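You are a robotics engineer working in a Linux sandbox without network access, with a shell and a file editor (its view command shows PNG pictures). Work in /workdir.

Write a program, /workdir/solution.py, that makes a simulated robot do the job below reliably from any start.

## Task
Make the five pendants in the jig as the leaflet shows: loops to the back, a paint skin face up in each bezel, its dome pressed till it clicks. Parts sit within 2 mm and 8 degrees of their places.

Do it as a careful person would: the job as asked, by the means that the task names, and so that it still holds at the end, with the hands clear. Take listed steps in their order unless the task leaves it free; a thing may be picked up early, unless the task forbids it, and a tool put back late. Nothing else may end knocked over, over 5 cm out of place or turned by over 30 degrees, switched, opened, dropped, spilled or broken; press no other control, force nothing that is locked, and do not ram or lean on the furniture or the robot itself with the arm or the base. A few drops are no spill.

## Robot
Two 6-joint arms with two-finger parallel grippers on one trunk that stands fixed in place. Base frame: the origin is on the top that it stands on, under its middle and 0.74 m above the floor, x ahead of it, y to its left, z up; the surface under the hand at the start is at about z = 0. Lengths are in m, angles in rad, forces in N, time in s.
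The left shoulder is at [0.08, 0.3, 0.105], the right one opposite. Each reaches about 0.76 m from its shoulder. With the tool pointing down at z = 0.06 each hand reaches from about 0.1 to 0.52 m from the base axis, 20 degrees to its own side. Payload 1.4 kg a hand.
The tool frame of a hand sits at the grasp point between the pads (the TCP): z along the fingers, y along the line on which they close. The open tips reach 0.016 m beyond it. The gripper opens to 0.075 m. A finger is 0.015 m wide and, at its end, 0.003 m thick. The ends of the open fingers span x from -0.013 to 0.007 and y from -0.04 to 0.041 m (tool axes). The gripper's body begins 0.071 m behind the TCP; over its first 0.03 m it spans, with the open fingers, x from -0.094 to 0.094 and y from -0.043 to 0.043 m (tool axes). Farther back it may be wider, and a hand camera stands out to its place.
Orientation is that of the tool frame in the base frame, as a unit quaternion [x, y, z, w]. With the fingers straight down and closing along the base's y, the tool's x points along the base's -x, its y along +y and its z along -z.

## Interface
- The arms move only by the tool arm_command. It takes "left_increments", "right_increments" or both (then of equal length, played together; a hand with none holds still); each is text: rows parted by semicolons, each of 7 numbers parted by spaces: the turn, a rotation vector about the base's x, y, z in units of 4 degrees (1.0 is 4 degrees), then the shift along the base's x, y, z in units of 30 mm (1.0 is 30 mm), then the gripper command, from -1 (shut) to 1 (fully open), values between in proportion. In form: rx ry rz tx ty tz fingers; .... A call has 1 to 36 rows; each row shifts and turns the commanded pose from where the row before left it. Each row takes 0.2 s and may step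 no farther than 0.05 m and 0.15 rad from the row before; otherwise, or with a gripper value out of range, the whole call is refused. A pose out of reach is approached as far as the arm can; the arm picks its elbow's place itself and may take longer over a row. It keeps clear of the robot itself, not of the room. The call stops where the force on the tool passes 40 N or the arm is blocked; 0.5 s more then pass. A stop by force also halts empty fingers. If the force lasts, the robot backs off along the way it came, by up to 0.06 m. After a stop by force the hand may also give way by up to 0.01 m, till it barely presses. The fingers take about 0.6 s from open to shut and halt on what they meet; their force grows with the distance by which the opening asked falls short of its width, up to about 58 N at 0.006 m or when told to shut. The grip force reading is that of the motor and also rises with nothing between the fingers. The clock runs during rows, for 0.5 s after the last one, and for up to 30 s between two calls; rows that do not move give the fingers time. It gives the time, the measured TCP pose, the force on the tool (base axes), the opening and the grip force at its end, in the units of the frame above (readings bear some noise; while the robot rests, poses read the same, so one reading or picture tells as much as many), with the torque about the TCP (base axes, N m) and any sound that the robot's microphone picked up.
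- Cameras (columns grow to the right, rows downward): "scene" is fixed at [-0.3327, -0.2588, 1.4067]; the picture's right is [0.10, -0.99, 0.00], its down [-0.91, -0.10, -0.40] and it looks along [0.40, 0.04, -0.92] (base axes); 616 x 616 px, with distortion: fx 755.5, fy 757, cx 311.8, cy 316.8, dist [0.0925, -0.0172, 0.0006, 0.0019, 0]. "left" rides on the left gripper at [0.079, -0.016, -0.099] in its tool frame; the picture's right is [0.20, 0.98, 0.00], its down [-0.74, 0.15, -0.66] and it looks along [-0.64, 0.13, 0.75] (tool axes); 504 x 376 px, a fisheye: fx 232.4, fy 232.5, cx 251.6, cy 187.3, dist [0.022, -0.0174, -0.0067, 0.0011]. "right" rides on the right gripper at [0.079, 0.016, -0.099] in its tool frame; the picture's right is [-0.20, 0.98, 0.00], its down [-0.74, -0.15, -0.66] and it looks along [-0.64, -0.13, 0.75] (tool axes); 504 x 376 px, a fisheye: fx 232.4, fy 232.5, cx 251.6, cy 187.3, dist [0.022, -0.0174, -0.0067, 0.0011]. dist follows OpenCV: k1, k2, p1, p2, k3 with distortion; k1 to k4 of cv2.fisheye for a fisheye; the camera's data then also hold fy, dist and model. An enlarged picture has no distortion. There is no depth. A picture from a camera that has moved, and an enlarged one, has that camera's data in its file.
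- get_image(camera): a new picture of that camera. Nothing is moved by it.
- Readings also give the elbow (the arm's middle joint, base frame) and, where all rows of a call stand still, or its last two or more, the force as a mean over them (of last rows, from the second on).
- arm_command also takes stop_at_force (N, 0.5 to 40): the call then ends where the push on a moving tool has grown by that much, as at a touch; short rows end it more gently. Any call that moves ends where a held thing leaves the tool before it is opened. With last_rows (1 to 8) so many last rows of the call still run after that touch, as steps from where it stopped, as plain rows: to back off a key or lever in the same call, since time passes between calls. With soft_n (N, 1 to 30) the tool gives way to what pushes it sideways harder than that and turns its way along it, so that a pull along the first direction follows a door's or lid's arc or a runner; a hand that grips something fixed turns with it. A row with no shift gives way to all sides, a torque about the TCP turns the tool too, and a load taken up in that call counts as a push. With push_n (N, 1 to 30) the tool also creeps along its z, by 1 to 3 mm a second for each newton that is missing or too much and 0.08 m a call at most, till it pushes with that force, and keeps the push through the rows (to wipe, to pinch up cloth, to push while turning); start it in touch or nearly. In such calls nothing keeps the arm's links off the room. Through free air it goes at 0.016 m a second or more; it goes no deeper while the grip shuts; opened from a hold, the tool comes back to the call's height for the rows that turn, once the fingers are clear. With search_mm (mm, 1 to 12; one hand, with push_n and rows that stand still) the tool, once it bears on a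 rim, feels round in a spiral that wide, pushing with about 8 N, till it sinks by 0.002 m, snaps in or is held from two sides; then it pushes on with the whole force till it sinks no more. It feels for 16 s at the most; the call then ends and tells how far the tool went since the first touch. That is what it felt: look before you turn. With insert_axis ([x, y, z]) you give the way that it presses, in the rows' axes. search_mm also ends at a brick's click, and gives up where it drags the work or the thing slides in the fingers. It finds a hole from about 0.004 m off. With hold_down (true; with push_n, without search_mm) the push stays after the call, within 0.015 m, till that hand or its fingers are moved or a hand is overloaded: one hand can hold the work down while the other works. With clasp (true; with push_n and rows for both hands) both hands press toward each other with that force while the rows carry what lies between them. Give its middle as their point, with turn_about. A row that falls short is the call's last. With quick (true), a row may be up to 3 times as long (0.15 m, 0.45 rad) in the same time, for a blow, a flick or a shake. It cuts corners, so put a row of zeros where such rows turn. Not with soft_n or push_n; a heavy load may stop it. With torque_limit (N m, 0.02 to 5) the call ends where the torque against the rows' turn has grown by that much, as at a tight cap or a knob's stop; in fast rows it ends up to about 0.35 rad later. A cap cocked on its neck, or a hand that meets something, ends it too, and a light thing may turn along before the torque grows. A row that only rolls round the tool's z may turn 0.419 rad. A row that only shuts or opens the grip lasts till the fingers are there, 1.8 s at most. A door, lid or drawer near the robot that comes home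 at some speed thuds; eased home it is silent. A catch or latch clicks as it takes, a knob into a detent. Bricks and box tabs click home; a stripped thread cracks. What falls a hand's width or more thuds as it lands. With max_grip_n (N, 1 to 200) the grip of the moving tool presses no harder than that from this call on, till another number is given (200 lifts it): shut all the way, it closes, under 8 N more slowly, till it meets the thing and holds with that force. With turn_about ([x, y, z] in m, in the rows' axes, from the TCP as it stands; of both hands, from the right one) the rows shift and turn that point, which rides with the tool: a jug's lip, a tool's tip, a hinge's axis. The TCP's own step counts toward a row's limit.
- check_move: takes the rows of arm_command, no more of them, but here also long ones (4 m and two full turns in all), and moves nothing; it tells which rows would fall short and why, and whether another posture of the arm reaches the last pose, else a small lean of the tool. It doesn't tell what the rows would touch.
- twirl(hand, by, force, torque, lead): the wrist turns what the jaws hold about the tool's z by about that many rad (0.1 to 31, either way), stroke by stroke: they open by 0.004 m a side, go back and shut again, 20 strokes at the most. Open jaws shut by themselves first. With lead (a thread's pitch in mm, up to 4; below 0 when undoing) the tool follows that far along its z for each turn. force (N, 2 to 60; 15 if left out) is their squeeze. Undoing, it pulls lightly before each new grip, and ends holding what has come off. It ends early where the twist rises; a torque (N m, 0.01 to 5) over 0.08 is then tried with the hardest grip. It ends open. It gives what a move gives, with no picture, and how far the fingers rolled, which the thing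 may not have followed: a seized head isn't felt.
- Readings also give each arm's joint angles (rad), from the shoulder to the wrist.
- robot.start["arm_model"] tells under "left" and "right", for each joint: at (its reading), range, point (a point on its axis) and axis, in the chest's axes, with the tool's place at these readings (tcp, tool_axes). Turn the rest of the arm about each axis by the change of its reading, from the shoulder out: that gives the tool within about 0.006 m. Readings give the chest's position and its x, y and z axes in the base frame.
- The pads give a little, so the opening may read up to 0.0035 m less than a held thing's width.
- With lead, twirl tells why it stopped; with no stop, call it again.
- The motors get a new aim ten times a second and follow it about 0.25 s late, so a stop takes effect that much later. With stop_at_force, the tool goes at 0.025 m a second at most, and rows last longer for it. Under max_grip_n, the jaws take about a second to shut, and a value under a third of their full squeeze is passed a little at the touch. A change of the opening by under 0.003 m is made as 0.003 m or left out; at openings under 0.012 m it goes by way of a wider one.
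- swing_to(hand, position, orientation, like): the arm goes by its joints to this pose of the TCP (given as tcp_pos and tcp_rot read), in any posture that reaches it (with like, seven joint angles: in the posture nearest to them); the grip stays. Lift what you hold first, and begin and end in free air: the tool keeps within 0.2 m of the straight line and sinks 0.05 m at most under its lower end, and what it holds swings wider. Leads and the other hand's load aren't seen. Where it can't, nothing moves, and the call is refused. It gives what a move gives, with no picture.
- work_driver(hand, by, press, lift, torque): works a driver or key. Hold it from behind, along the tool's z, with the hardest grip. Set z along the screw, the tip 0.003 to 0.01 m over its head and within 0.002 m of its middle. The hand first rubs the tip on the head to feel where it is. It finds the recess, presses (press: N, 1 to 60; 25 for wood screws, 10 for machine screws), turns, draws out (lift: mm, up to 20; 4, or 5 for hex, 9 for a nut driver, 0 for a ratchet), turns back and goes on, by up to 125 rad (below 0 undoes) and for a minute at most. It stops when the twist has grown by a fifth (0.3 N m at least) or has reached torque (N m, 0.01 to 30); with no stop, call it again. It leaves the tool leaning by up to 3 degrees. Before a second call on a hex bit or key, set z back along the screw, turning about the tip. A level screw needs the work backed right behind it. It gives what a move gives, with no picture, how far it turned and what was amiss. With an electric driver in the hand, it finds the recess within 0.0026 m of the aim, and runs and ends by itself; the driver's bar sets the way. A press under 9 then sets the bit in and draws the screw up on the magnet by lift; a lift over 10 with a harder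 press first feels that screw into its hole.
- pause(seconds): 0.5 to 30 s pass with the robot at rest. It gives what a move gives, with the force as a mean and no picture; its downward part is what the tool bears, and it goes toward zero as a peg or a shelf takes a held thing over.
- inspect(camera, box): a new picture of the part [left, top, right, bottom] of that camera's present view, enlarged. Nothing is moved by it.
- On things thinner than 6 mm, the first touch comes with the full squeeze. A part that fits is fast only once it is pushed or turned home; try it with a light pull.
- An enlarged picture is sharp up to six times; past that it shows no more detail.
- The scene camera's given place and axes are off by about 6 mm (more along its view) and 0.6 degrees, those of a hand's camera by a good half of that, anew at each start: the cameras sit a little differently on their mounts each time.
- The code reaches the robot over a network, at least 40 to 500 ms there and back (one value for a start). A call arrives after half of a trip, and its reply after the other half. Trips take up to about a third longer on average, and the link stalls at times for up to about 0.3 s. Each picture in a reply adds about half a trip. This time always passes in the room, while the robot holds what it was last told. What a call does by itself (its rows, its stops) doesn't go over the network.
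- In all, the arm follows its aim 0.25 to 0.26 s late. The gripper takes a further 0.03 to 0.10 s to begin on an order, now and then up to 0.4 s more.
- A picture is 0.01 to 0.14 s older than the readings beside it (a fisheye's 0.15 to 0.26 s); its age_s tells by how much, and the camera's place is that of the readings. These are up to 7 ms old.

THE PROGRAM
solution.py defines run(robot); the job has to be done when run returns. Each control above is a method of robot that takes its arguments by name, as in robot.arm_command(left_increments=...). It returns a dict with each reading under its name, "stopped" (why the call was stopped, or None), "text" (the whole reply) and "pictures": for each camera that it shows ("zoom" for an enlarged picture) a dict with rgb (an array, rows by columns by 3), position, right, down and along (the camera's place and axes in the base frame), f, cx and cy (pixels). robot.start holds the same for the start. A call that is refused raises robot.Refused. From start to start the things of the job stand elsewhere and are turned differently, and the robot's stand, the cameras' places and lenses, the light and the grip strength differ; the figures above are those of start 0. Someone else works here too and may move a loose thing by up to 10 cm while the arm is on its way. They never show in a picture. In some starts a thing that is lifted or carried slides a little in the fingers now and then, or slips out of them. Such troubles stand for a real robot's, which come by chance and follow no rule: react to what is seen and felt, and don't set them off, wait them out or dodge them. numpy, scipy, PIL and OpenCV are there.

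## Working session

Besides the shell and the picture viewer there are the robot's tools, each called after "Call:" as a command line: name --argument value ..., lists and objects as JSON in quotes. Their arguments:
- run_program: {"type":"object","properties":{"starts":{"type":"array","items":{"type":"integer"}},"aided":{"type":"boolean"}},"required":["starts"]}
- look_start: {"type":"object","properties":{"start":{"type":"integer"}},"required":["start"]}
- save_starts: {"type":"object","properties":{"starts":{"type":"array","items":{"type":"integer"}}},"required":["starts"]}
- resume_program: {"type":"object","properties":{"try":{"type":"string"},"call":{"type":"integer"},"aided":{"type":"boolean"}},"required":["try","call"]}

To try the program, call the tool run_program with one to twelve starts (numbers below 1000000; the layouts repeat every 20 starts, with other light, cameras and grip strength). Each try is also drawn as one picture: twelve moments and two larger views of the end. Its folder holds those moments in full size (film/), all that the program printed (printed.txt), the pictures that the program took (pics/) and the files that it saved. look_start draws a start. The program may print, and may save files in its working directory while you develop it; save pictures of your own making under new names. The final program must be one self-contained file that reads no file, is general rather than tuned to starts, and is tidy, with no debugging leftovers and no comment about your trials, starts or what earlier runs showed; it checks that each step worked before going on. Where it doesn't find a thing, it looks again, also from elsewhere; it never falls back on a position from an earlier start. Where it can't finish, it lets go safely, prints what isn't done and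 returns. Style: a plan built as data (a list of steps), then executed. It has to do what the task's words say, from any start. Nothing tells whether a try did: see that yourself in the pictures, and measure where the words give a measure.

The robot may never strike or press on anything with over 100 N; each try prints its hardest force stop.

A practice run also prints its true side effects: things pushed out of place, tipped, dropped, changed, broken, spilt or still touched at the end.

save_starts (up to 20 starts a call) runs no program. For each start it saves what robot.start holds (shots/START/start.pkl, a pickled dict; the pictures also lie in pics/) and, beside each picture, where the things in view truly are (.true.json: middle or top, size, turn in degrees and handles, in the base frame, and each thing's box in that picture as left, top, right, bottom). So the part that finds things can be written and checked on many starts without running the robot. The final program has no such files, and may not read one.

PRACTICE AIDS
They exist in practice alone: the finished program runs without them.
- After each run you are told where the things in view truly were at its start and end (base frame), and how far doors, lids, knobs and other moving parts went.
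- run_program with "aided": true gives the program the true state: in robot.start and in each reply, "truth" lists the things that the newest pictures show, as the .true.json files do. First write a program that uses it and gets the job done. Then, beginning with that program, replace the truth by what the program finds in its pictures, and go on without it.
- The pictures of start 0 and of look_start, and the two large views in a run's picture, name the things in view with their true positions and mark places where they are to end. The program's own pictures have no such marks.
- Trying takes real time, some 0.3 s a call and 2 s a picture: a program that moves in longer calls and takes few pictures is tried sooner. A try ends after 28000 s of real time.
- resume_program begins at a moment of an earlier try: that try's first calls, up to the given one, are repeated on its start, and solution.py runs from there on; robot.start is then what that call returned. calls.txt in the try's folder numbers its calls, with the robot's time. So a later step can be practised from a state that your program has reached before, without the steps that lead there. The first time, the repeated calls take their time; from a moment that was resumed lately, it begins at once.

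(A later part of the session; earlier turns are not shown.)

```bash
cd /workdir && sed -n 1,260p src/f_work.py
```

```text
# ------------------------------------------------------------------ getting about

HOVER = 25 * MM


def leaning(degrees):
    """A lean of the hand about the line on which it closes; above zero its body goes away from the camera."""
    return twist([-degrees * DEG, 0, 0, 0, 0, 0])


def within(hand, goal, across, height):
    """Whether the hand is at a goal; the limits also hold for the rim of a part between its fingers."""
    miss = untwist(inv(goal) @ hand)
    shift = (hand - goal)[:3, 3]
    return (np.linalg.norm(shift[:2]) < across and abs(miss[2]) * 20 * MM < across
            and abs(shift[2]) < height and np.linalg.norm(miss[:2]) * 20 * MM < height)


class Scout(Bench):
    """Moves the arms, one at a time, and finds things."""

    def __init__(self, robot):
        super().__init__(robot)
        self.away = set(self.arms)      # the arms that are not parked
        self.reach = {}

    def park(self, arm):
        if arm in self.away:
            arm.open_to(FULL_OPENING)
            arm.travel(arm.station(0, 0.22, 0.12))
            self.away.remove(arm)

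    def make_room(self, arm):
        for other in self.arms:
            if other is not arm:
                self.park(other)

    def use(self, arm):
        """Gets an arm ready for work: the other one is parked, and its camera knows the fingertips."""
        self.make_room(arm)
        self.away.add(arm)
        for bearing, radius, z in ((0, 0.22, 0.12), (0, 0.3, 0.09), (40, 0.3, 0.09), (20, 0.2, 0.07),
                                   (55, 0.2, 0.07), (-20, 0.28, 0.12), (60, 0.3, 0.14)):
            if not arm.knows_tips:
                arm.open_to(FULL_OPENING)
                arm.travel(arm.station(arm.inward * bearing * DEG, radius, z))
                arm.find_tips()
        if not arm.knows_tips:
            raise Trouble(f"the {arm.side} camera cannot make out its fingertips")

    def reaches(self, arm, hand):
        """Whether an arm can work at a pose; near its foot or the mast, the robot itself is asked."""
        if arm.radius(hand) > 0.6 or arm.margin(hand) < 0.09 or arm.margin(raised(hand, HOVER)) < 0.05:
            return False
        if arm.radius(hand) > 0.2 and np.linalg.norm(hand[:2, 3]) > 0.2:
            return True
        key = (arm, *np.round(hand[:3, :3].ravel() * 50), *np.round(hand[:3, 3] / (2 * MM)))
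        if key not in self.reach:
            self.make_room(arm)
            inward = pose(*(5 * MM * unit(arm.foot - hand[:2, 3])), -3 * MM) @ hand
            self.reach[key] = arm.clear([raised(hand, HOVER + arm.RISE)]
                                        + [inward @ pose(yaw=turn * DEG) for turn in (4, -4)])
        return self.reach[key]

    def steer(self, arm, goal, look, across, height):
        """Lowers the hand onto goal() and looks, again and again, till it is truly there."""
        for attempt in range(9):
            arm.lower(goal())
            look()
            slack = 1 + 0.15 * max(attempt - 2, 0)
            if within(arm.hand, goal(), slack * across, slack * height):
                return
        raise Trouble(f"the {arm.side} hand does not settle where it should")

    def lookouts(self):
        """Moves the hands from one high view to the next; gives each arm as it arrives."""
        for bearing, radius in ((0, 0.22), (50, 0.22), (-50, 0.24), (25, 0.3), (-80, 0.26), (60, 0.33)):
            for arm in self.arms[::-1]:
                goal = arm.station(arm.inward * bearing * DEG, radius, 0.12)
                work_there = any(fixture.place is not None and apart(fixture.place, goal) < 0.3
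                                 for fixture in self.fixtures)
                if bearing >= 0 or work_there:
                    self.make_room(arm)
                    self.away.add(arm)
                    arm.travel(goal)
                    yield arm

    def survey(self):
        """Finds the jig, the boards and the parts; the hands look where the scene camera cannot."""
        def unseen():
            return [fixture for fixture in self.fixtures if fixture.place is None]

        def notice(picture, x, y):
            for fixture in unseen():
                self.notice_fixture(picture, fixture, pose(x, y, 0, -np.pi / 2), 0.2)

        self.make_room(None)
        lookouts = self.lookouts()
        while unseen():
            for y in (-0.42, -0.14, 0.14, 0.42):
                if unseen():
                    notice(self.scene_view(pose(0.23, y), 0.33), 0.23, y)
            if unseen():
                arm = next(lookouts, None)
                if arm is None:
                    raise Trouble(f"the {unseen()[0].name} is nowhere to be seen")
                notice(arm.view(ring(levelled(arm.hand, 0), 0.3)), *arm.hand[:2, 3])
        for board in self.boards:
            self.notice_parts(self.scene_view(board.place, 0.17), board.place, 0.13, [POST_TOP])
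        for spot in self.bare_spots():
            if len(self.known()) < len(self.parts):
                self.look_over(spot)

    def bare_spots(self):
        """The middles of those halves of the boards that have bare posts, the barest first."""
        halves = Counter((board, np.sign(post[0, 3])) for board, post in self.bare_posts())
        return [board.place @ pose(70 * MM * side) for (board, side), _ in halves.most_common()]

    def look_over(self, spot):
        """Looks for missing parts round a spot with the hand that is nearer to it."""
        arm = min(self.arms, key=lambda arm: arm.radius(spot) + 0.05 * (arm not in self.away))
        self.use(arm)
        arm.open_to(FULL_OPENING)
        bearing, radius = np.clip(arm.bearing(spot), -1.4, 1.4), np.clip(arm.radius(spot) + 0.03, 0.2, 0.35)
        arm.travel(arm.station(bearing, radius, 0.1))
        fixture = self.nearest_fixture(spot)
        if fixture.distance(spot) < 40 * MM and not self.register(arm, fixture):
            self.notice_fixture(arm.view(ring(levelled(spot, 0), 0.3)), fixture, fixture.place, 0.12)
            self.register(arm, fixture)
        self.notice_parts(arm.view(ring(levelled(spot, 0), 0.13)), spot, 0.1, [POST_TOP, BOARD_TOP / 2])

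    def look_from_scene(self, spot):
        self.make_room(None)
        fixture = self.nearest_fixture(spot)
        self.notice_fixture(self.scene_view(fixture.place, 0.28), fixture, fixture.place, 0.12)
        self.notice_parts(self.scene_view(spot, 0.16), spot, 0.11, [BOARD_TOP])

    def search(self, part):
        """Looks for a missing part: where it is likely and then all over."""
        likely = [part.place] if part.on else self.bare_spots()
        ys = [fixture.place[1, 3] for fixture in self.fixtures]
        all_over = [pose(x, y) for x in (0.13, 0.3) for y in np.arange(min(ys) - 0.15, max(ys) + 0.24, 0.16)]
        all_over.sort(key=lambda spot: min((apart(spot, place) for place in likely), default=0))
        for look, spots in ((self.look_over, likely), (self.look_from_scene, all_over), (self.look_over, all_over)):
            for spot in spots:
                look(spot)
                if not part.missing:
                    return
        self.misleading.clear()
        raise Trouble(f"the {part.name} is nowhere to be seen")


# ------------------------------------------------------------------ handling the parts

# For each kind, in metres.  tips, highest: how far above its underside the fingertips take it, as a rule
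# and at the most.  barrier: how far above its seat the fence or rim round it ends.  drop: how far above
# its seat it is let go at the least.  across: how well it has to be centred for that.
Handling = namedtuple("Handling", "tips highest barrier drop across")
HANDLING = {"bezel": Handling(4.5 * MM, 7.0 * MM, FENCE_HEIGHT, 1.7 * MM, 0.7 * MM),
            "skin": Handling(0.6 * MM, 1.7 * MM, RIM - FLOOR, 1.5 * MM, 0.9 * MM),
            "dome": Handling(4.0 * MM, 5.5 * MM, RIM - FLOOR - HEIGHTS["skin"], 4.5 * MM, 0.9 * MM)}
SPARE = 7 * MM      # between an open finger and the part

# How a part is carried: the hand's pose in the part's frame, the part's turn against where it is
# to rest, and that resting place: a post of a board or, where post is None, its seat.
Carry = namedtuple("Carry", "arm grip spin fixture post")


def tip_corners(hand, opening):
    return apply(hand, [(x * opening / 2, y * TIP_HALF_WIDTH, 0) for x in (-1, 1) for y in (-1, 1)])


class Worker(Scout):
    """Carries out the steps."""

    def __init__(self, robot):
        super().__init__(robot)
        self.carry = None
        self.width = 0.0        # of the part in the hand

    # Choosing how to carry

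    def grip_on(self, part, place, turn, lean):
        """The grip on a part that keeps the fingers off what stands round it, or None."""
        handling, width = HANDLING[part.kind], part.width(turn)
        grip = pose(z=handling.tips, yaw=turn) @ leaning(lean)
        x, y, z = apply(inv(place @ grip), self.obstacles(part)).T
        above = np.maximum(z, 0)
        in_the_way = ((np.abs(x) > width / 2 - 2 * MM) & (np.abs(x) < width / 2 + SPARE + 5 * MM + 0.2 * above)
                      & (y > -7.5 * MM) & (y < 7.5 * MM + 0.87 * above))
        lift = max([0, *(z[in_the_way] + 0.8 * MM)]
                   + [self.floor(pose(*corner)) - corner[2] - 1.0 * MM
                      for corner in tip_corners(place @ grip, width + 2 * SPARE)])
        return raised(grip, lift) if handling.tips + lift <= handling.highest else None

    def way(self, part, start, end, leans):
        """The best arm, grip and spin that take a part from one pose to another, or None."""
        if part.shape is not ROUND:
            turns = np.array([0, 180] if part.kind == "bezel" else [0, 90, 180, -90]) * DEG
        elif part.kind == "bezel":      # the fingers keep off the loop
            turns = np.add.outer([0, 180], np.arange(-45, 46, 15)).ravel() * DEG
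        else:
            turns = np.arange(0, 360, 15) * DEG

        def cost(place, turn):
            return abs(wrap(yaw_of(place) + turn + np.pi / 2)) / np.pi

        @cache
        def grip(turn, lean):
            return self.grip_on(part, start, turn, lean)

        @cache
        def possible(arm, at_end, turn, lean):
            hand = (end if at_end else start) @ pose(z=HANDLING[part.kind].tips, yaw=turn) @ leaning(lean)
            return self.reaches(arm, hand)

        options = [(abs(lean) / 10 + cost(start, first) + cost(end, second) + 0.3 * (arm not in self.away)
                    + 0.3 * abs(np.sin(second)) * (part.kind == "bezel"), arm, lean, first, second)
                   for arm, lean, first, second in product(self.arms, leans, turns, turns)
                   if part.period == 0 or abs(wrap(first - second, part.period)) < 1e-6]
        for _, arm, lean, first, second in sorted(options, key=lambda option: option[0]):
            ends = [(False, first), (True, second)][::1 if arm.radius(start) > arm.radius(end) else -1]
            if grip(first, lean) is not None and all(possible(arm, *at, lean) for at in ends):
                return arm, grip(first, lean), second - first
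        return None

    def choose(self, part):
        """How to carry a part: straight to its seat if that can be done, else to an empty post."""
        slight = (0, -6, -12, 8) if part.kind == "skin" else (0, -6, -12, 8, 16)
        seat = self.seat(part)
        if way := self.way(part, part.place, seat, slight):
            return Carry(*way, self.jig, None)
        empty = sorted(self.bare_posts(), key=lambda spot: apart(spot[0].place @ spot[1], seat))
        for leans, turn, (board, post) in product(((0,), slight, (-18, 16, 22, 28)), (0, 75, -75), empty):
            post = post @ pose(yaw=turn * DEG - np.pi / 2 - yaw_of(board.place))
            if self.way(part, board.place @ post, seat, slight):
                if way := self.way(part, part.place, board.place @ post, leans):
                    return Carry(*way, board, post)
        self.doubt(part)
        raise Trouble(f"no arm can bring the {part.name} to its place")

    def stance(self, place, turns):
        """An arm that can work at a pose with one of these turns, and the hand's pose against it."""
        for lean, arm, turn in product((0, -6, -12, 8), sorted(self.arms, key=lambda arm: arm not in self.away), turns):
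            hand = pose(yaw=turn * DEG) @ leaning(lean)
            if self.reaches(arm, place @ hand):
                self.use(arm)
                return arm, hand
        raise Trouble("no arm reaches the nest")

    # Picking

    def sight(self, arm, part, sigma, radius, levels=()):
        """Measures a part that lies under the hand."""
        if not self.locate(arm.view(part.solid(radius / MM + 3)), part, sigma, radius, levels):
            self.doubt(part)
            raise Trouble(f"the {part.name} is not where it was")
```

```bash
cd /workdir && sed -n 261,520p src/f_work.py; cat src/g_plan.py; cat dev/x5.py; cat dev/build.py
```

```text
    def approach(self, arm, part, grip):
        """Brings the open hand over a part and measures it afresh."""
        self.use(arm)
        arm.open_to(part.width(yaw_of(grip)) + 2 * SPARE)
        goal = part.place @ grip
        arm.lower(raised(goal, max(HOVER, arm.SAFE_HEIGHT - goal[2, 3])))
        fixture = self.nearest_fixture(part.place)
        if fixture.distance(part.place) < 40 * MM:
            self.register(arm, fixture)
        self.sight(arm, part, (1, 10, 10, 1.5), 24 * MM, LEVELS)

    def pick(self, arm, part, grip):
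        def look():
            self.sight(arm, part, (0.7, 3, 3, 1.5), 5 * MM)

        self.width = part.width(yaw_of(grip))
        arm.open_to(self.width + 2 * SPARE)
        above = max(other.solid()[:, 2].max() for other in [part, *self.contents(part)]) + 4 * MM
        above -= (part.place @ grip)[2, 3]
        self.steer(arm, lambda: raised(part.place @ grip, above), look, 3 * MM, 3 * MM)
        self.steer(arm, lambda: part.place @ grip, look, 1.2 * MM, 0.9 * MM)
        arm.grip()
        part.set(part.place, arm)
        part.local[0, 3] = 0
        part.done.clear()
        arm.rise(HOVER + 5 * MM)
        self.check_grip(arm, part)
        if not self.locate(arm.view(part.solid(8)), part, (1.5, 3, 0.8, 1.5), 4 * MM):
            raise Trouble(f"the {part.name} cannot be made out in the hand")

    def fetch(self, part):
        """Finds a part and picks it up in a grip that suits where it goes next."""
        if part.missing:
            self.search(part)
        self.carry = self.choose(part)
        for _ in range(3):
            tried = self.carry
            self.approach(tried.arm, part, tried.grip)
            self.carry = self.choose(part)
            if self.carry.arm is tried.arm and abs(yaw_of(inv(tried.arm.hand) @ part.place @ self.carry.grip)) < 20 * DEG:
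                return self.pick(tried.arm, part, self.carry.grip)
        raise Trouble(f"no grip suits the {part.name}")

    def check_grip(self, arm, part):
        if arm.opening < self.width - 8 * MM:
            self.lose(part)
            raise Trouble(f"the {part.name} has slipped out of the hand")

    def follow(self, picture, part):
        """Measures a held part again if it has slid in the fingers; a dome is too faint for that."""
        if part.kind == "dome":
            return
        unmoved = fit(picture, part.model, part.place, spread(0.1, 0.1, 0.1, 0.05), 0.4 * MM).support > FAIR
        if not unmoved and not self.locate(picture, part, (2, 3, 1, 2), 6 * MM):
            raise Trouble(f"the {part.name} cannot be made out in the hand")

    # Placing

    def look_at_nest(self, arm, part):
        """Measures the hand against the nest and against the bezel in it; gives the picture."""
        picture = self.view_nest(arm, part)
        bezel, bare = self.bezel(part), picture.hidden.copy()
        if part is not bezel:
            self.mask(picture, [other for other in self.known(bezel) if other.kind != "dome"])
            if not self.locate(picture, bezel, (0.2, 1, 0.5, 0.1), 3 * MM):
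                raise Trouble(f"the {bezel.name} cannot be made out in its nest")
            picture.hidden = bare
        return picture

    def put(self, part):
        """Carries the held part to its seat or post and lets go of it there."""
        arm, _, spin, fixture, post = self.carry
        handling = HANDLING[part.kind]
        barrier, least = (handling.barrier, handling.drop) if post is None else (0, 1.7 * MM)

        def rest():
            return (self.seat(part) if post is None else fixture.place @ post) @ pose(yaw=spin)

        def goal(height=None):
            if height is None:
                height = max(least, barrier + 1.3 * MM - tip_corners(inv(part.local), self.width)[:, 2].min())
            return raised(rest(), height) @ inv(part.local)

        def look(widely=False):
            self.check_grip(arm, part)
            if widely or post is not None:
                self.follow(arm.view(part.solid(8)), part)
                if not self.register(arm, fixture):
                    raise Trouble(f"the {arm.side} hand cannot make out the {fixture.name}")
            else:
                self.follow(self.look_at_nest(arm, part), part)
            if tilt_of(goal()) > 35 * DEG or arm.margin(goal()) < 0.03:
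                raise Trouble(f"the {part.name} sits too far askew in the hand")

        arm.lower(goal(barrier + 20 * MM))
        look(widely=True)
        self.steer(arm, lambda: goal(barrier + 6 * MM), look, 1.5 * MM, 2.5 * MM)
        self.steer(arm, goal, look, handling.across if post is None else 1.5 * MM, 1.4 * MM)
        part.set(rest(), fixture)
        self.let_go(arm)

    def let_go(self, arm):
        arm.grip(arm.opening + 12 * MM)
        arm.rise(HOVER)

    def set_aside(self, part):
        """Lays the held part down on a free spot of the table."""
        arm = part.on
        spots = [arm.station(bearing * DEG, radius, 0) for bearing in range(-85, 86, 5)
                 for radius in (0.2, 0.23, 0.26, 0.29, 0.32, 0.35)]
        free = [spot for spot in spots
                if spot[0, 3] < self.jig.place[0, 3] + 0.08 and np.linalg.norm(spot[:2, 3]) > 0.2
                and all(apart(other.place, spot) > 70 * MM for other in self.known(part))]
        spot = max(free, key=lambda spot: min(self.nearest_fixture(spot).distance(spot), 45 * MM)
                   - 0.01 * apart(spot, self.jig.place))
        low = apply(inv(arm.hand), part.solid())[:, 2].min()
        for height in (10 * MM, 1 * MM):
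            arm.lower(raised(spot, height - min(low, 0)))
        part.set(levelled(part.place, 0), self.nearest_fixture(spot))
        self.bezel(part).done.clear()
        self.let_go(arm)

    # Checking and mending

    def visit(self, part):
        """Brings an open hand over a part's nest; gives its arm."""
        place = levelled(self.seat(self.bezel(part))) @ pose(z=RIM)
        arm, hand = self.stance(place, (0, 30, -30))
        arm.open_to(55 * MM)
        arm.lower(raised(place @ hand, HOVER))
        if not self.register(arm, self.jig):
            raise Trouble(f"the {arm.side} hand cannot make out the jig")
        return arm

    def is_seated(self, arm, part, slack=1.0):
        """Looks whether a part lies in its seat, and notes where it is."""
        picture = self.look_at_nest(arm, part)
        bezel, seat = self.bezel(part), self.seat(part)
        if (part.kind == "skin" and self.lies_flat(picture, part)
                or part.kind == "dome" and self.vivid_share(picture, bezel) < 0.06):
            part.set(seat, bezel)
            part.missing = False
            return True
        part.set(levelled(part.place, seat[2, 3]), self.jig)
        if part.kind == "dome":
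            self.mask_rims(picture)
        sigma = (0.5, 3, 2, 0.3) if part is bezel else (3, 3, 2, 2)
        part.missing = not self.locate(picture, part, sigma, 20 * MM, [JIG_TOP + RIM])
        miss = inv(seat) @ part.place
        if (part is not bezel or part.missing or np.linalg.norm(miss[:2, 3]) > min(slack * 1.2 * MM, 2.2 * MM)
                or abs(yaw_of(miss)) > slack * 4 * DEG or tilt_of(miss) > 4 * DEG or miss[2, 3] > 1.8 * MM):
            return False
        part.set(levelled(part.place, JIG_TOP))
        return True

    def tuck(self, part, turns):
        """Closes the fingers on a part just above its bezel's rim, so that an edge resting there slips in."""
        def rim():
            return levelled(self.bezel(part).place, JIG_TOP + RIM + 2.5 * MM)

        arm, hand = self.stance(rim(), turns)
        width = part.width(yaw_of(hand))
        arm.open_to(width + 22 * MM)
        arm.lower(raised(rim() @ hand, HOVER))
        self.register(arm, self.jig)
        for height, across, up in ((14 * MM, 3 * MM, 3 * MM), (0, 0.7 * MM, 0.6 * MM)):
            self.steer(arm, lambda: raised(rim() @ hand, height), lambda: self.look_at_nest(arm, part), across, up)
        arm.grip(width + 0.5 * MM)
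        self.let_go(arm)
        return arm

    def settles(self, arm, part, slack):
        """Whether a part that was let go at its nest is seated, if need be after tucking it in."""
        if self.is_seated(arm, part, slack):
            return True
        for turns in ((0,), (90, -90)):
            if part.kind == "bezel" or (not part.missing and apart(part.place, self.seat(part)) > 8 * MM):
                break
            if self.is_seated(self.tuck(part, turns), part, slack):
                return True
        return False

    def back_off(self):
        """Takes the hands straight up out of the work."""
        if self.held() and self.held().on.opening < self.width - 8 * MM:
            self.lose(self.held())
        for arm in self.away:
            arm.play([raised(arm.aim, max(arm.CARRY_HEIGHT - arm.hand[2, 3], 0))] * 3)

    def clear_away(self):
        """Puts down what is still held and parks the hands."""
        try:
            if self.held():
                self.set_aside(self.held())
            self.make_room(None)
        except Trouble as trouble:
            print(f"The hands are not parked: {trouble}.")

    # The steps

    def seat_part(self, part, attempt):
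        """Brings a part into its seat, by way of a post if need be."""
        slack = 1 + 0.15 * attempt
        if part.on is not None and part is not self.held() and apart(part.place, self.seat(part)) < 30 * MM:
            if self.settles(self.visit(part), part, slack):
                return
        for _ in range(3):
            if part is not self.held():
                self.fetch(part)
            self.put(part)
            if self.carry.post is None and self.settles(self.carry.arm, part, slack):
                return
            if self.carry.post is None:
                break
        raise Trouble(f"the {part.name} did not come to rest in its seat")

    def press(self, dome, attempt):
        """Presses a dome with the shut fingertips till it clicks."""
        def top():
            return levelled(self.seat(dome)) @ pose(z=HEIGHTS["dome"] + 7 * MM)

        if attempt > 1:
            self.tuck(dome, (0,) if attempt % 2 else (90, -90))
        arm, hand = self.stance(top(), (0, 30, -30))
        arm.grip()
        arm.lower(raised(top() @ hand, 12 * MM))
        if attempt:
            self.register(arm, self.jig)
        self.look_at_nest(arm, dome)
        self.steer(arm, lambda: top() @ hand, lambda: self.look_at_nest(arm, dome), 1.2 * MM, 2.5 * MM)
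        heard = arm.push_down(36 if attempt else 28)
        arm.rise(HOVER)
        if not re.search("snap|click", heard):
            raise Trouble(f"the {dome.name} did not click")

    def check(self, bezel, attempt):
        """Looks whether a finished pendant still sits well in its nest."""
        if not self.is_seated(self.visit(bezel), bezel, 1.2 + 0.15 * attempt):
            bezel.done.clear()
            raise Trouble(f"the {bezel.name} has shifted in its nest")


# ------------------------------------------------------------------ the plan

Step = namedtuple("Step", "stage action part")
ACTIONS = {"seat": Worker.seat_part, "press": Worker.press, "check": Worker.check}
STAGES = (("bezel", ["seat"]), ("skin", ["seat"]), ("dome", ["seat", "press"]), ("bezel", ["check"]))
ATTEMPTS = 7


def make_plan(worker):
    """The leaflet's steps.  Within a stage the parts nearest to the jig go first, which frees their posts."""
    def distance(part):
        return np.inf if part.missing else apart(part.place, worker.jig.place)

    return [Step(stage, action, part)
            for stage, (kind, actions) in enumerate(STAGES)
            for part in sorted((part for part in worker.parts if part.kind == kind), key=distance)
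            for action in actions]


def undone(plan):
    return [step for step in plan if step.action not in step.part.done]


def next_step(plan, attempts, held):
    """Of the earliest stage, the step for the part in the hand or else the one tried least; None at the end."""
    first = {}
    for step in undone(plan):
        first.setdefault(step.part.pendant, step)
    ready = [step for step in first.values() if attempts[step] < ATTEMPTS]
    return min(ready, key=lambda step: (step.stage, step.part is not held, attempts[step]), default=None)


def execute(worker, plan):
    attempts, failures_in_hand = Counter(), 0
    while step := next_step(plan, attempts, worker.held()):
        try:
            if worker.held() and (worker.held() is not step.part or failures_in_hand > 1):
                worker.set_aside(worker.held())
            ACTIONS[step.action](worker, step.part, attempts[step])
            step.part.done.add(step.action)
        except (Trouble, worker.robot.Refused) as trouble:
            print(f"To {step.action} the {step.part.name}: {trouble}.")
            worker.back_off()
        attempts[step] += 1
        failures_in_hand = failures_in_hand + 1 if worker.held() else 0


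def run(robot):
    worker = Worker(robot)
    try:
        worker.survey()
    except Trouble as trouble:
        print(f"No pendant is made: {trouble}.")
        return
    plan = make_plan(worker)
    execute(worker, plan)
    worker.clear_away()
    for step in undone(plan):
        print(f"Not done: {step.action} the {step.part.name}.")

_put=Worker.put
def _bad_put(s,part):
    s.dropped=getattr(s,'dropped',set())
    rng=np.random.default_rng(int(abs(s.robot.start['left_tcp_pos'][0]*1e4+s.robot.start['right_tcp_pos'][1]*1e7))+s.parts.index(part))
    if part not in s.dropped and rng.random()<DROP:
        s.dropped.add(part); arm=part.on; share=rng.random()**.7
        route=arm.route(arm.corrected(s.seat(part)@inv(part.local),-1)); k=share*(len(route)-1); a,b=route[int(k)],route[int(k)+1]
        arm.move(route[:int(k)+1]+[a@twist(untwist(inv(a)@b)*(k%1))]); arm.grip(arm.opening+8*MM); arm.grip()
        raise Trouble('DROPPED at %.2f'%share)
    _put(s,part)
Worker.put=_bad_put
DROP=0.4
import sys,glob
src=''.join(open(f).read() for f in sorted(glob.glob('/workdir/src/*.py')))
if sys.argv[1:]==['final']: out=src
else:
    for f in sys.argv[1:]: src+='\n'+open(f).read()
    out=src+'\n_SOURCE=%r\n'%src+open('/workdir/dev/rec.py').read()
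compile(out,'solution','exec'); open('/workdir/solution.py','w').write(out); print(len(src.splitlines()),'lines')
```

```bash
cd /workdir && python3 dev/build.py && cat dev/rec.py && cat dev/digest.py && cat dev/replay.py
```

```text
1654 lines


# ---- dev recorder
import pickle as _pickle, traceback as _tb, time as _time
class _Rec:
    def __init__(s,robot):
        s._r=robot; s.start=robot.start; s.Refused=robot.Refused; s.log=[]
    def __getattr__(s,n):
        f=getattr(s._r,n)
        def call(**k):
            try: r=f(**k)
            except Exception as e: s.log.append((n,k,e.__class__.__name__+str(e))); raise
            q=dict(r); q['pictures']={c:{a:(b if a!='rgb' else cv2.imencode('.png',np.ascontiguousarray(b),[16,1])[1]) for a,b in p.items()} for c,p in r.get('pictures',{}).items()}
            s.log.append((n,k,q)); return r
        return call
_run=run
def run(robot):
    rec=_Rec(robot)
    try: _run(rec)
    except Exception: print(_tb.format_exc()[-900:])
    finally: _pickle.dump(dict(start=dict(robot.start),log=rec.log,source=_SOURCE),open('rec.pkl','wb'))
"""digest.py RUN..: replays (cached in /tmp/T_RUN.txt) and prints the notable events"""
import sys,os,re,subprocess,glob
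runs=[os.path.basename(d) for a in sys.argv[1:] for d in sorted(glob.glob(f'/workdir/runs/{a}*' if '_' not in a else f'/workdir/runs/{a}'))]
todo=[r for r in runs if not os.path.exists(f'/tmp/T_{r}.txt')]
if todo: subprocess.run('printf "%s\\n" '+' '.join(todo)+' | OMP_NUM_THREADS=1 xargs -P2 -I{} sh -c "python3 /workdir/dev/replay.py {} > /tmp/T_{}.tmp 2>&1; mv /tmp/T_{}.tmp /tmp/T_{}.txt"',shell=True)
for r in runs:
    L=open(f'/tmp/T_{r}.txt').read().split('\n'); print('#####',r,'lowers',sum(' lower ' in l for l in L)); miss=0; started=False; cur=''
    for l in L:
        note=False
        if ' == ' in l: started=True; cur=l.split('== ')[1].split('[')[0]
        if 'PRINT' in l or '== search' in l or '== tuck' in l or '== set_aside' in l or '-> False' in l or 'END' in l or 'Error' in l: note=True
        if 'noticed' in l and started: note=True
        m=re.search(r'locate (\S+) (\w+) ([\d.]+)/(\d+) x(\d+) \[(.*)\] (\w+)',l)
        if m:
            v=[float(x) for x in re.findall(r'-?\d+\.\d+',m[6])]
            if m[2]=='False' or int(m[5])>2 or float(m[3])<.68 or (m[7] in('follow','pick') and (max(map(abs,v[3:]))>1.2 or max(map(abs,v[:3]))>3)): note=True
        m=re.search(r'fit (JIG\w*|BOARD) ([\d.]+)/',l)
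        if m and float(m[2])<.66 and 'view_nest' in l: note=True
        if 'within' in l:
            miss=miss+1 if 'False' in l else 0
            if miss==5: note=True; l+=' (5 misses) '+cur
        if 'stopped' in l and 'stop_at_force' not in l and 'held thing' not in l: note=True
        if 'stop_at_force' in l and 'heard' not in l: note=True
        if note: print('  ',re.sub(r'  +',' ',l)[:135])
"""python3 replay.py RUN [from to] [new]: replays a run; prints a trace; TR holds fits."""
import lib
from lib import *
class End(BaseException): pass
class Replay:
    class Refused(Exception): pass
    def __init__(s,R): s.start=R['start']; s.log=R['log']; s.i=0; s.warned=False
    @property
    def log_(s): return s.log
    def __getattr__(s,n):
        def call(**k):
            if s.i>=len(s.log): raise End('log ended')
            m,kk,r=s.log[s.i]
            if m!=n: raise End(f'diverged at {s.i}: {n} vs {m}')
            s.i+=1
            if isinstance(r,str): raise s.Refused(r)
            return dict(r,pictures={c:dict(p,rgb=cv2.imdecode(p['rgb'],1)) for c,p in r['pictures'].items()})
        return call
def replay(run,lo=0,hi=10**9,new=False,quiet=False,hook=None):
    R=raw(run); rob=Replay(R); G={'__name__':'sol'}
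    import types; mod=types.ModuleType('sol'); sys.modules['sol']=mod; G=mod.__dict__
    exec(compile(''.join(open(f).read() for f in sorted(glob.glob('/workdir/src/*.py'))) if new else R['source'],'sol','exec'),G)
    TR=[]; ctx={}
    def say(*a):
        if lo<=rob.i-1<=hi and not quiet: print(rob.i-1,*a)
    G['print']=lambda *a,**k: print(rob.i-1,'PRINT',*a) if not quiet else None
    def mname(m):
        for k in G['HEIGHTS']:
            for s in ('ROUND','OVAL','SQUARE'):
                if m is G['part_model'](k,G[s]): return s.lower()[:2]+'-'+k
        return next((n for n,v in G.items() if v is m),'other')
    f0=G['fit']
    def fit_(p,m,guess,sigma,reach,start=None,**k):
        f=f0(p,m,guess,sigma,reach,start,**k); who=sys._getframe(1).f_code.co_name; who2=sys._getframe(2).f_code.co_name
        if who in('tries','upright','aslant'): who='measure'
        TR.append(dict(i=rob.i-1,camera=p.camera,hidden=zlib.compress(p.hidden.tobytes(),1),name=mname(m),guess=guess,pose=f.pose,support=f.support,count=f.count,who=who,who2=who2,sigma=sigma))
        if who not in ('notice_parts','sightings','<genexpr>','notice_fixture','measure'): say('   fit',mname(m),'%.2f/%d'%(f.support,f.count),six(inv(guess)@f.pose),who if who!='measure' else who2)
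        return f
    G['fit']=fit_
    A=G['Arm']; l0=A.lower
    def lower(s,goal,*a,**k):
        l0(s,goal,*a,**k); say('lower',s.side[0],(goal[:3,3]*1000).round(1),six(inv(goal)@s.hand),'lag',(s.lag*1000).round(0).astype(int))
    A.lower=lower
    w0=G['within']
    def within(h,g,*a):
        r=w0(h,g,*a); say('within',six(inv(g)@h),r); return r
    G['within']=within
    p0=A.play
    def play(s,poses,**k):
        r=p0(s,poses,**k); extra=[l for l in r['text'].split('\n') if not re.match(r'(time_s|left_|right_|chest|\w+ joints allow)',l)]
        if extra or k: say('play',k,'w %.1f'%(s.opening*1000),'F',r[s.side+'_contact_force'],'z %.1f'%(s.hand[2,3]*1000),(r['stopped'] or '')[:70],' | '.join(e for e in extra if not e.startswith('stopped'))[:200])
        return r
    A.play=play
    W=G['Worker']
    lo0=W.locate
    def locate(s,picture,part,*a,**k):
        n=len(TR); was=part.place; r=lo0(s,picture,part,*a,**k); T=[t for t in TR[n:] if t['name'][2]=='-'] or TR[n:]
        b=min(T,key=lambda t:np.abs(t['pose']-part.place)[:3,3].sum()) if r else max(T,key=lambda t:t['support']); b['chosen']=True
        say('   locate',b['name'],r,'%.2f/%d'%(b['support'],b['count']),'x%d'%len(T),six(inv(was)@b['pose']),sys._getframe(1).f_code.co_name); return r
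    W.locate=locate
    np0=W.notice_parts
    def notice_parts(s,*a,**k):
        m=[p for p in s.parts if p.missing]; np0(s,*a,**k); ctx['w']=s
        for p in m:
            if not p.missing: say('   noticed',p.name,(p.place[:3,3]*1000).round(),round(yaw_of(p.place)/DEG))
    W.notice_parts=notice_parts
    for n in ('approach','pick','put','is_seated','search','tuck','set_aside','visit'):
        if hasattr(W,n):
            def mk(n,f):
                def g(s,*a,**k):
                    ctx['w']=s; say('==',n,*[getattr(x,'name',getattr(x,'side','')) if not isinstance(x,np.ndarray) else six(x) for x in a]); r=f(s,*a,**k)
                    if n=='is_seated': say('   ->',r,six(inv(s.seat(a[1]))@a[1].place))
                    return r
                return g
            setattr(W,n,mk(n,getattr(W,n)))
    if hook: hook(G,rob)
    try: G['run'](rob)
    except End as e: print('END',e)
    return TR,G,ctx,R
if __name__=='__main__':
    a=sys.argv[1:]; new='new' in a; sh=[x for x in a if x.startswith('s=')]; a=[x for x in a if x!='new' and not x.startswith('s=')]
    TR,G,ctx,R=replay(a[0],*map(int,a[1:3]),new=new)
    pickle.dump(TR,open('/tmp/tr_%s.pkl'%a[0],'wb'))
```

Call:
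run_program --starts '[3,5,10,15,17,18]'

```text
start 3: the program ran to its end; ended at 1090 s after 576 calls; force stops 0; side effects: none; picture: runs/020_start3/film.png
truly, at the start (base frame, m): round bezel middle [0.185, 0.155, 0.02], turned -85.0 degrees; round paint skin middle [0.274, -0.234, 0.016], turned -103.0 degrees; oval bezel middle [0.194, 0.364, 0.02], turned -99.0 degrees; oval paint skin middle [0.261, 0.291, 0.016], turned -98.0 degrees; round bezel middle [0.259, 0.152, 0.02], turned -89.0 degrees; round paint skin middle [0.264, 0.361, 0.016], turned -93.0 degrees; square bezel middle [0.188, 0.225, 0.02], turned -86.0 degrees; square paint skin middle [0.271, -0.304, 0.016], turned -88.0 degrees; square bezel middle [0.191, 0.294, 0.02], turned -105.0 degrees; square paint skin middle [0.258, 0.222, 0.016], turned -83.0 degrees; round glass dome middle [0.197, -0.301, 0.021], turned -101.0 degrees; oval glass dome middle [0.267, -0.374, 0.021], turned -97.0 degrees; round glass dome middle [0.19, -0.44, 0.021], turned -93.0 degrees; square glass dome middle [0.2, -0.231, 0.021], turned -89.0 degrees; square glass dome middle [0.194, -0.37, 0.021], turned -85.0 degrees; dome board middle [0.232, -0.337, 0.008], turned -93.0 degrees
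truly, at the end (base frame, m): round bezel middle [0.234, 0.034, 0.021], turned -90.0 degrees; round paint skin middle [0.23, 0.034, 0.019], turned -102.0 degrees; oval bezel middle [0.235, -0.031, 0.021], turned -93.0 degrees; oval paint skin middle [0.23, -0.031, 0.019], turned -93.0 degrees; round bezel middle [0.234, -0.094, 0.021], turned -90.0 degrees; round paint skin middle [0.23, -0.094, 0.019], turned -94.0 degrees; square bezel middle [0.297, 0.004, 0.021], turned -91.0 degrees; square paint skin middle [0.292, 0.004, 0.019], turned -91.0 degrees; square bezel middle [0.297, -0.064, 0.021], turned -90.0 degrees; square paint skin middle [0.292, -0.064, 0.019], turned -90.0 degrees; round glass dome middle [0.23, -0.094, 0.027], turned -86.0 degrees; oval glass dome middle [0.23, -0.03, 0.027], turned -93.0 degrees; round glass dome middle [0.23, 0.034, 0.027], turned -94.0 degrees; square glass dome middle [0.292, 0.004, 0.027], turned -91.0 degrees; square glass dome middle [0.292, -0.064, 0.027], turned 0.0 degrees; dome board middle [0.232, -0.337, 0.008], turned -93.0 degrees

start 5: the program ran to its end; ended at 945 s after 426 calls; force stops 0; side effects: none; picture: runs/020_start5/film.png
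truly, at the start (base frame, m): round bezel middle [0.236, -0.011, 0.02], turned -57.0 degrees; round paint skin middle [0.332, -0.378, 0.016], turned -122.0 degrees; oval bezel middle [0.147, 0.178, 0.02], turned -71.0 degrees; oval paint skin middle [0.24, 0.145, 0.016], turned -70.0 degrees; round bezel middle [0.303, 0.02, 0.02], turned -61.0 degrees; round paint skin middle [0.21, 0.208, 0.016], turned -65.0 degrees; square bezel middle [0.206, 0.052, 0.02], turned -58.0 degrees; square paint skin middle [0.306, -0.443, 0.016], turned -107.0 degrees; square bezel middle [0.177, 0.114, 0.02], turned -77.0 degrees; square paint skin middle [0.27, 0.081, 0.016], turned -55.0 degrees; round glass dome middle [0.237, -0.415, 0.021], turned -120.0 degrees; oval glass dome middle [0.28, -0.508, 0.021], turned -116.0 degrees; round glass dome middle [0.185, -0.545, 0.021], turned -112.0 degrees; square glass dome middle [0.263, -0.35, 0.021], turned -108.0 degrees; square glass dome middle [0.211, -0.48, 0.021], turned -104.0 degrees; dome board middle [0.258, -0.461, 0.008], turned -112.0 degrees
truly, at the end (base frame, m): round bezel middle [0.235, -0.116, 0.021], turned -90.0 degrees; round paint skin middle [0.23, -0.116, 0.019], turned -121.0 degrees; oval bezel middle [0.147, 0.178, 0.02], turned -71.0 degrees; oval paint skin middle [0.24, 0.145, 0.016], turned -70.0 degrees; round bezel middle [0.235, -0.244, 0.021], turned -90.0 degrees; round paint skin middle [0.334, 0.143, 0.001], turned -154.0 degrees; square bezel middle [0.297, -0.146, 0.021], turned -90.0 degrees; square paint skin middle [0.293, -0.146, 0.019], turned -89.0 degrees; square bezel middle [0.297, -0.214, 0.021], turned -90.0 degrees; square paint skin middle [0.293, -0.214, 0.019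], turned -1.0 degrees; round glass dome middle [0.23, -0.116, 0.027], turned -120.0 degrees; oval glass dome middle [0.28, -0.508, 0.021], turned -116.0 degrees; round glass dome middle [0.185, -0.545, 0.021], turned -112.0 degrees; square glass dome middle [0.293, -0.146, 0.027], turned -89.0 degrees; square glass dome middle [0.293, -0.214, 0.027], turned -90.0 degrees; dome board middle [0.258, -0.461, 0.008], turned -112.0 degrees
To seat the copper oval bezel: the right arm was halted: out of reach.
To seat the copper oval bezel: the right arm was halted: out of reach.
To seat the copper oval bezel: the right arm was halted: out of reach.
To seat the copper oval bezel: the right arm was halted: out of reach.
To seat the copper oval bezel: the right arm was halted: out of reach.
To seat the copper oval bezel: the right arm was halted: out of reach.
To seat the copper oval bezel: the right arm was halted: out of reach.
To seat the blue round skin: the left arm was halted: out of reach.
To seat the blue round skin: the left arm was halted: out of reach.
To seat the blue round skin: the left arm was halted: out of reach.
To seat the blue round skin: the left arm was halted: out of reach.
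To seat the blue round skin: the left arm was halted: out of reach.
To seat the blue round skin: the left arm was halted: out of reach.
To seat the blue round skin: the left arm was halted: out of reach.
To seat the clear square dome: the left arm was halted: out of reach.
To seat the clear round dome: the left arm was halted: out of reach.
To seat the clear square dome: the clear square dome did not come to rest in its seat.
Not done: seat the copper oval bezel.
Not done: seat the green oval skin.
Not done: seat the blue round skin.
Not done: seat the clear oval dome.
Not done: press the clear oval dome.
Not done: seat the clear round dome.
Not done: press the clear round dome.
Not done: check the silver round bezel.
Not done: check the copper oval bezel.

start 10: the program ran to its end; ended at 1090 s after 557 calls; force stops 0; side effects: none; picture: runs/020_start10/film.png
truly, at the start (base frame, m): round bezel middle [0.149, -0.006, 0.02], turned -92.0 degrees; round paint skin middle [0.284, -0.375, 0.016], turned -88.0 degrees; oval bezel middle [0.184, 0.2, 0.02], turned -106.0 degrees; oval paint skin middle [0.242, 0.12, 0.016], turned -105.0 degrees; round bezel middle [0.222, -0.019, 0.02], turned -96.0 degrees; round paint skin middle [0.253, 0.189, 0.016], turned -100.0 degrees; square bezel middle [0.161, 0.063, 0.02], turned -93.0 degrees; square paint skin middle [0.298, -0.444, 0.016], turned -73.0 degrees; square bezel middle [0.173, 0.131, 0.02], turned -112.0 degrees; square paint skin middle [0.23, 0.051, 0.016], turned -90.0 degrees; round glass dome middle [0.226, -0.459, 0.021], turned -86.0 degrees; oval glass dome middle [0.312, -0.512, 0.021], turned -82.0 degrees; round glass dome middle [0.254, -0.596, 0.021], turned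 -78.0 degrees; square glass dome middle [0.211, -0.39, 0.021], turned -74.0 degrees; square glass dome middle [0.24, -0.527, 0.021], turned -70.0 degrees; dome board middle [0.269, -0.486, 0.008], turned -78.0 degrees
truly, at the end (base frame, m): round bezel middle [0.234, -0.116, 0.021], turned -90.0 degrees; round paint skin middle [0.23, -0.116, 0.019], turned -88.0 degrees; oval bezel middle [0.235, -0.18, 0.021], turned -90.0 degrees; oval paint skin middle [0.231, -0.18, 0.019], turned -92.0 degrees; round bezel middle [0.235, -0.244, 0.021], turned -91.0 degrees; round paint skin middle [0.23, -0.244, 0.019], turned -178.0 degrees; square bezel middle [0.297, -0.146, 0.021], turned -91.0 degrees; square paint skin middle [0.292, -0.146, 0.019], turned -91.0 degrees; square bezel middle [0.297, -0.214, 0.021], turned -90.0 degrees; square paint skin middle [0.292, -0.214, 0.019], turned -91.0 degrees; round glass dome middle [0.231, -0.244, 0.027], turned -86.0 degrees; oval glass dome middle [0.231, -0.18, 0.027], turned -94.0 degrees; round glass dome middle [0.23, -0.116, 0.027], turned -79.0 degrees; square glass dome middle [0.292, -0.214, 0.027], turned -90.0 degrees; square glass dome middle [0.293, -0.146, 0.027], turned -91.0 degrees; dome board middle [0.269, -0.486, 0.008], turned -78.0 degrees
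To seat the silver square bezel: the right arm was halted: stopped in row 5 (right hand): the held thing left the tool; the commanded pose is now the measured one.
To seat the blue round skin: the left arm was halted: out of reach.
To seat the blue round skin: the left arm was halted: out of reach.
To seat the blue round skin: the left arm was halted: out of reach.
To seat the clear square dome: no arm can bring the clear square dome to its place.

start 15: the program ran to its end; ended at 1359 s after 757 calls; force stops 0; side effects: none; picture: runs/020_start15/film.png
truly, at the start (base frame, m): round bezel middle [0.178, 0.129, 0.02], turned -84.0 degrees; round paint skin middle [0.266, -0.259, 0.016], turned -109.0 degrees; oval bezel middle [0.185, 0.338, 0.02], turned -98.0 degrees; oval paint skin middle [0.253, 0.266, 0.016], turned -97.0 degrees; round bezel middle [0.252, 0.126, 0.02], turned -88.0 degrees; round paint skin middle [0.255, 0.336, 0.016], turned -92.0 degrees; square bezel middle [0.18, 0.199, 0.02], turned -85.0 degrees; square paint skin middle [0.255, -0.328, 0.016], turned -94.0 degrees; square bezel middle [0.183, 0.268, 0.02], turned -104.0 degrees; square paint skin middle [0.25, 0.196, 0.016], turned -82.0 degrees; round glass dome middle [0.182, -0.317, 0.021], turned -107.0 degrees; oval glass dome middle [0.244, -0.397, 0.021], turned -103.0 degrees; round glass dome middle [0.16, -0.455, 0.021], turned -99.0 degrees; square glass dome middle [0.193, -0.248, 0.021], turned -95.0 degrees; square glass dome middle [0.171, -0.386, 0.021], turned -91.0 degrees; bezel board middle [0.214, 0.233, 0.008], turned -92.0 degrees
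truly, at the end (base frame, m): round bezel middle [0.234, -0.016, 0.021], turned -91.0 degrees; round paint skin middle [0.23, -0.016, 0.019], turned -109.0 degrees; oval bezel middle [0.235, -0.08, 0.021], turned -90.0 degrees; oval paint skin middle [0.231, -0.081, 0.019], turned -91.0 degrees; round bezel middle [0.234, -0.144, 0.021], turned -91.0 degrees; round paint skin middle [0.231, -0.144, 0.019], turned -49.0 degrees; square bezel middle [0.297, -0.046, 0.021], turned -91.0 degrees; square paint skin middle [0.293, -0.046, 0.019], turned -91.0 degrees; square bezel middle [0.297, -0.114, 0.021], turned -90.0 degrees; square paint skin middle [0.293, -0.114, 0.019], turned -90.0 degrees; round glass dome middle [0.23, -0.144, 0.027], turned -63.0 degrees; oval glass dome middle [0.231, -0.08, 0.027], turned -88.0 degrees; round glass dome middle [0.23, -0.016, 0.027], turned -100.0 degrees; square glass dome middle [0.293, -0.114, 0.027], turned -90.0 degrees; square glass dome middle [0.292, -0.046, 0.027], turned -1.0 degrees; dome board middle [0.213, -0.357, 0.008], turned -99.0 degrees
To seat the clear square dome: the clear square dome is not where it was.
To seat the clear round dome: no grip suits the clear round dome.
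To seat the clear square dome: no grip suits the clear square dome.
To seat the clear square dome: the clear square dome is not where it was.
To seat the clear round dome: no grip suits the clear round dome.
To seat the clear square dome: no grip suits the clear square dome.

start 17: the program ran to its end; ended at 1371 s after 1287 calls; force stops 0; side effects: none; picture: runs/020_start17/film.png
truly, at the start (base frame, m): round bezel middle [0.26, 0.088, 0.02], turned -81.0 degrees; round paint skin middle [0.231, -0.274, 0.016], turned -101.0 degrees; oval bezel middle [0.259, 0.297, 0.02], turned -95.0 degrees; oval paint skin middle [0.329, 0.228, 0.016], turned -94.0 degrees; round bezel middle [0.335, 0.089, 0.02], turned -85.0 degrees; round paint skin middle [0.329, 0.298, 0.016], turned -89.0 degrees; square bezel middle [0.26, 0.158, 0.02], turned -82.0 degrees; square paint skin middle [0.229, -0.344, 0.016], turned -86.0 degrees; square bezel middle [0.259, 0.227, 0.02], turned -101.0 degrees; square paint skin middle [0.33, 0.158, 0.016], turned -79.0 degrees; oval glass dome middle [0.228, -0.414, 0.021], turned -95.0 degrees; round glass dome middle [0.152, -0.482, 0.021], turned -91.0 degrees; square glass dome middle [0.157, -0.272, 0.021], turned -87.0 degrees; leaflet middle [0.517, -0.176, 0.133], turned -95.0 degrees; bezel board middle [0.292, 0.193, 0.008], turned -89.0 degrees; dome board middle [0.191, -0.378, 0.008], turned -91.0 degrees
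truly, at the end (base frame, m): round bezel middle [0.235, -0.016, 0.021], turned -90.0 degrees; round paint skin middle [0.231, -0.016, 0.019], turned -103.0 degrees; oval bezel middle [0.234, -0.08, 0.021], turned -89.0 degrees; oval paint skin middle [0.23, -0.08, 0.019], turned -88.0 degrees; round bezel middle [0.234, -0.144, 0.021], turned -90.0 degrees; round paint skin middle [0.23, -0.144, 0.019], turned -46.0 degrees; square bezel middle [0.297, -0.046, 0.021], turned -90.0 degrees; square paint skin middle [0.293, -0.046, 0.019], turned -89.0 degrees; square bezel middle [0.297, -0.114, 0.021], turned -90.0 degrees; square paint skin middle [0.293, -0.114, 0.019], turned -88.0 degrees; round glass dome middle [0.231, -0.016, 0.027], turned -132.0 degrees; oval glass dome middle [0.23, -0.08, 0.027], turned -88.0 degrees; round glass dome middle [0.23, -0.144, 0.027], turned -95.0 degrees; square glass dome middle [0.157, -0.272, 0.021], turned -87.0 degrees; square glass dome middle [0.292, -0.046, 0.027], turned -91.0 degrees; bezel board middle [0.292, 0.193, 0.008], turned -89.0 degrees
To seat the clear square dome: no arm can bring the clear square dome to its place.
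To press the clear oval dome: the clear oval dome did not click.
To seat the clear square dome: no arm can bring the clear square dome to its place.
To seat the clear square dome: no arm can bring the clear square dome to its place.
To press the clear oval dome: the clear oval dome did not click.
To seat the clear square dome: the clear square dome is not where it was.
To seat the clear square dome: the clear square dome is not where it was.
To seat the clear square dome: the clear square dome is not where it was.
To seat the clear square dome: the clear square dome is not where it was.
To seat the clear square dome: the clear square dome is not where it was.
To seat the clear square dome: the clear square dome is not where it was.
To seat the clear square dome: the clear square dome is not where it was.
To seat the clear square dome: no arm can bring the clear square dome to its place.
Not done: seat the clear square dome.
Not done: press the clear square dome.
Not done: check the gold square bezel.

start 18: the program ran to its end; ended at 999 s after 490 calls; force stops 0; side effects: none; picture: runs/020_start18/film.png
truly, at the start (base frame, m): round bezel middle [0.208, 0.183, 0.02], turned -99.0 degrees; round paint skin middle [0.309, -0.263, 0.016], turned -123.0 degrees; oval bezel middle [0.268, 0.383, 0.02], turned -113.0 degrees; oval paint skin middle [0.315, 0.296, 0.016], turned -112.0 degrees; round bezel middle [0.279, 0.161, 0.02], turned -103.0 degrees; round paint skin middle [0.335, 0.363, 0.016], turned -107.0 degrees; square bezel middle [0.228, 0.25, 0.02], turned -100.0 degrees; square paint skin middle [0.282, -0.328, 0.016], turned -108.0 degrees; square bezel middle [0.248, 0.315, 0.02], turned -119.0 degrees; square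 paint skin middle [0.295, 0.229, 0.016], turned -97.0 degrees; round glass dome middle [0.214, -0.299, 0.021], turned -121.0 degrees; oval glass dome middle [0.255, -0.392, 0.021], turned -117.0 degrees; round glass dome middle [0.16, -0.429, 0.021], turned -113.0 degrees; square glass dome middle [0.241, -0.235, 0.021], turned -109.0 degrees; square glass dome middle [0.187, -0.364, 0.021], turned -105.0 degrees; bezel board middle [0.27, 0.273, 0.008], turned -107.0 degrees
truly, at the end (base frame, m): round bezel middle [0.235, 0.034, 0.021], turned -89.0 degrees; round paint skin middle [0.23, 0.033, 0.019], turned -122.0 degrees; oval bezel middle [0.234, -0.03, 0.021], turned -89.0 degrees; oval paint skin middle [0.23, -0.03, 0.019], turned -88.0 degrees; round bezel middle [0.234, -0.094, 0.021], turned -90.0 degrees; round paint skin middle [0.23, -0.094, 0.019], turned -109.0 degrees; square bezel middle [0.297, 0.004, 0.021], turned -90.0 degrees; square paint skin middle [0.293, 0.004, 0.019], turned -90.0 degrees; square bezel middle [0.297, -0.064, 0.021], turned -90.0 degrees; square paint skin middle [0.292, -0.064, 0.019], turned -90.0 degrees; round glass dome middle [0.231, 0.034, 0.027], turned -90.0 degrees; oval glass dome middle [0.23, -0.03, 0.027], turned -89.0 degrees; round glass dome middle [0.23, -0.094, 0.027], turned -114.0 degrees; square glass dome middle [0.292, 0.004, 0.027], turned -91.0 degrees; square glass dome middle [0.292, -0.064, 0.027], turned -178.0 degrees; dome board middle [0.235, -0.346, 0.008], turned -113.0 degrees
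```

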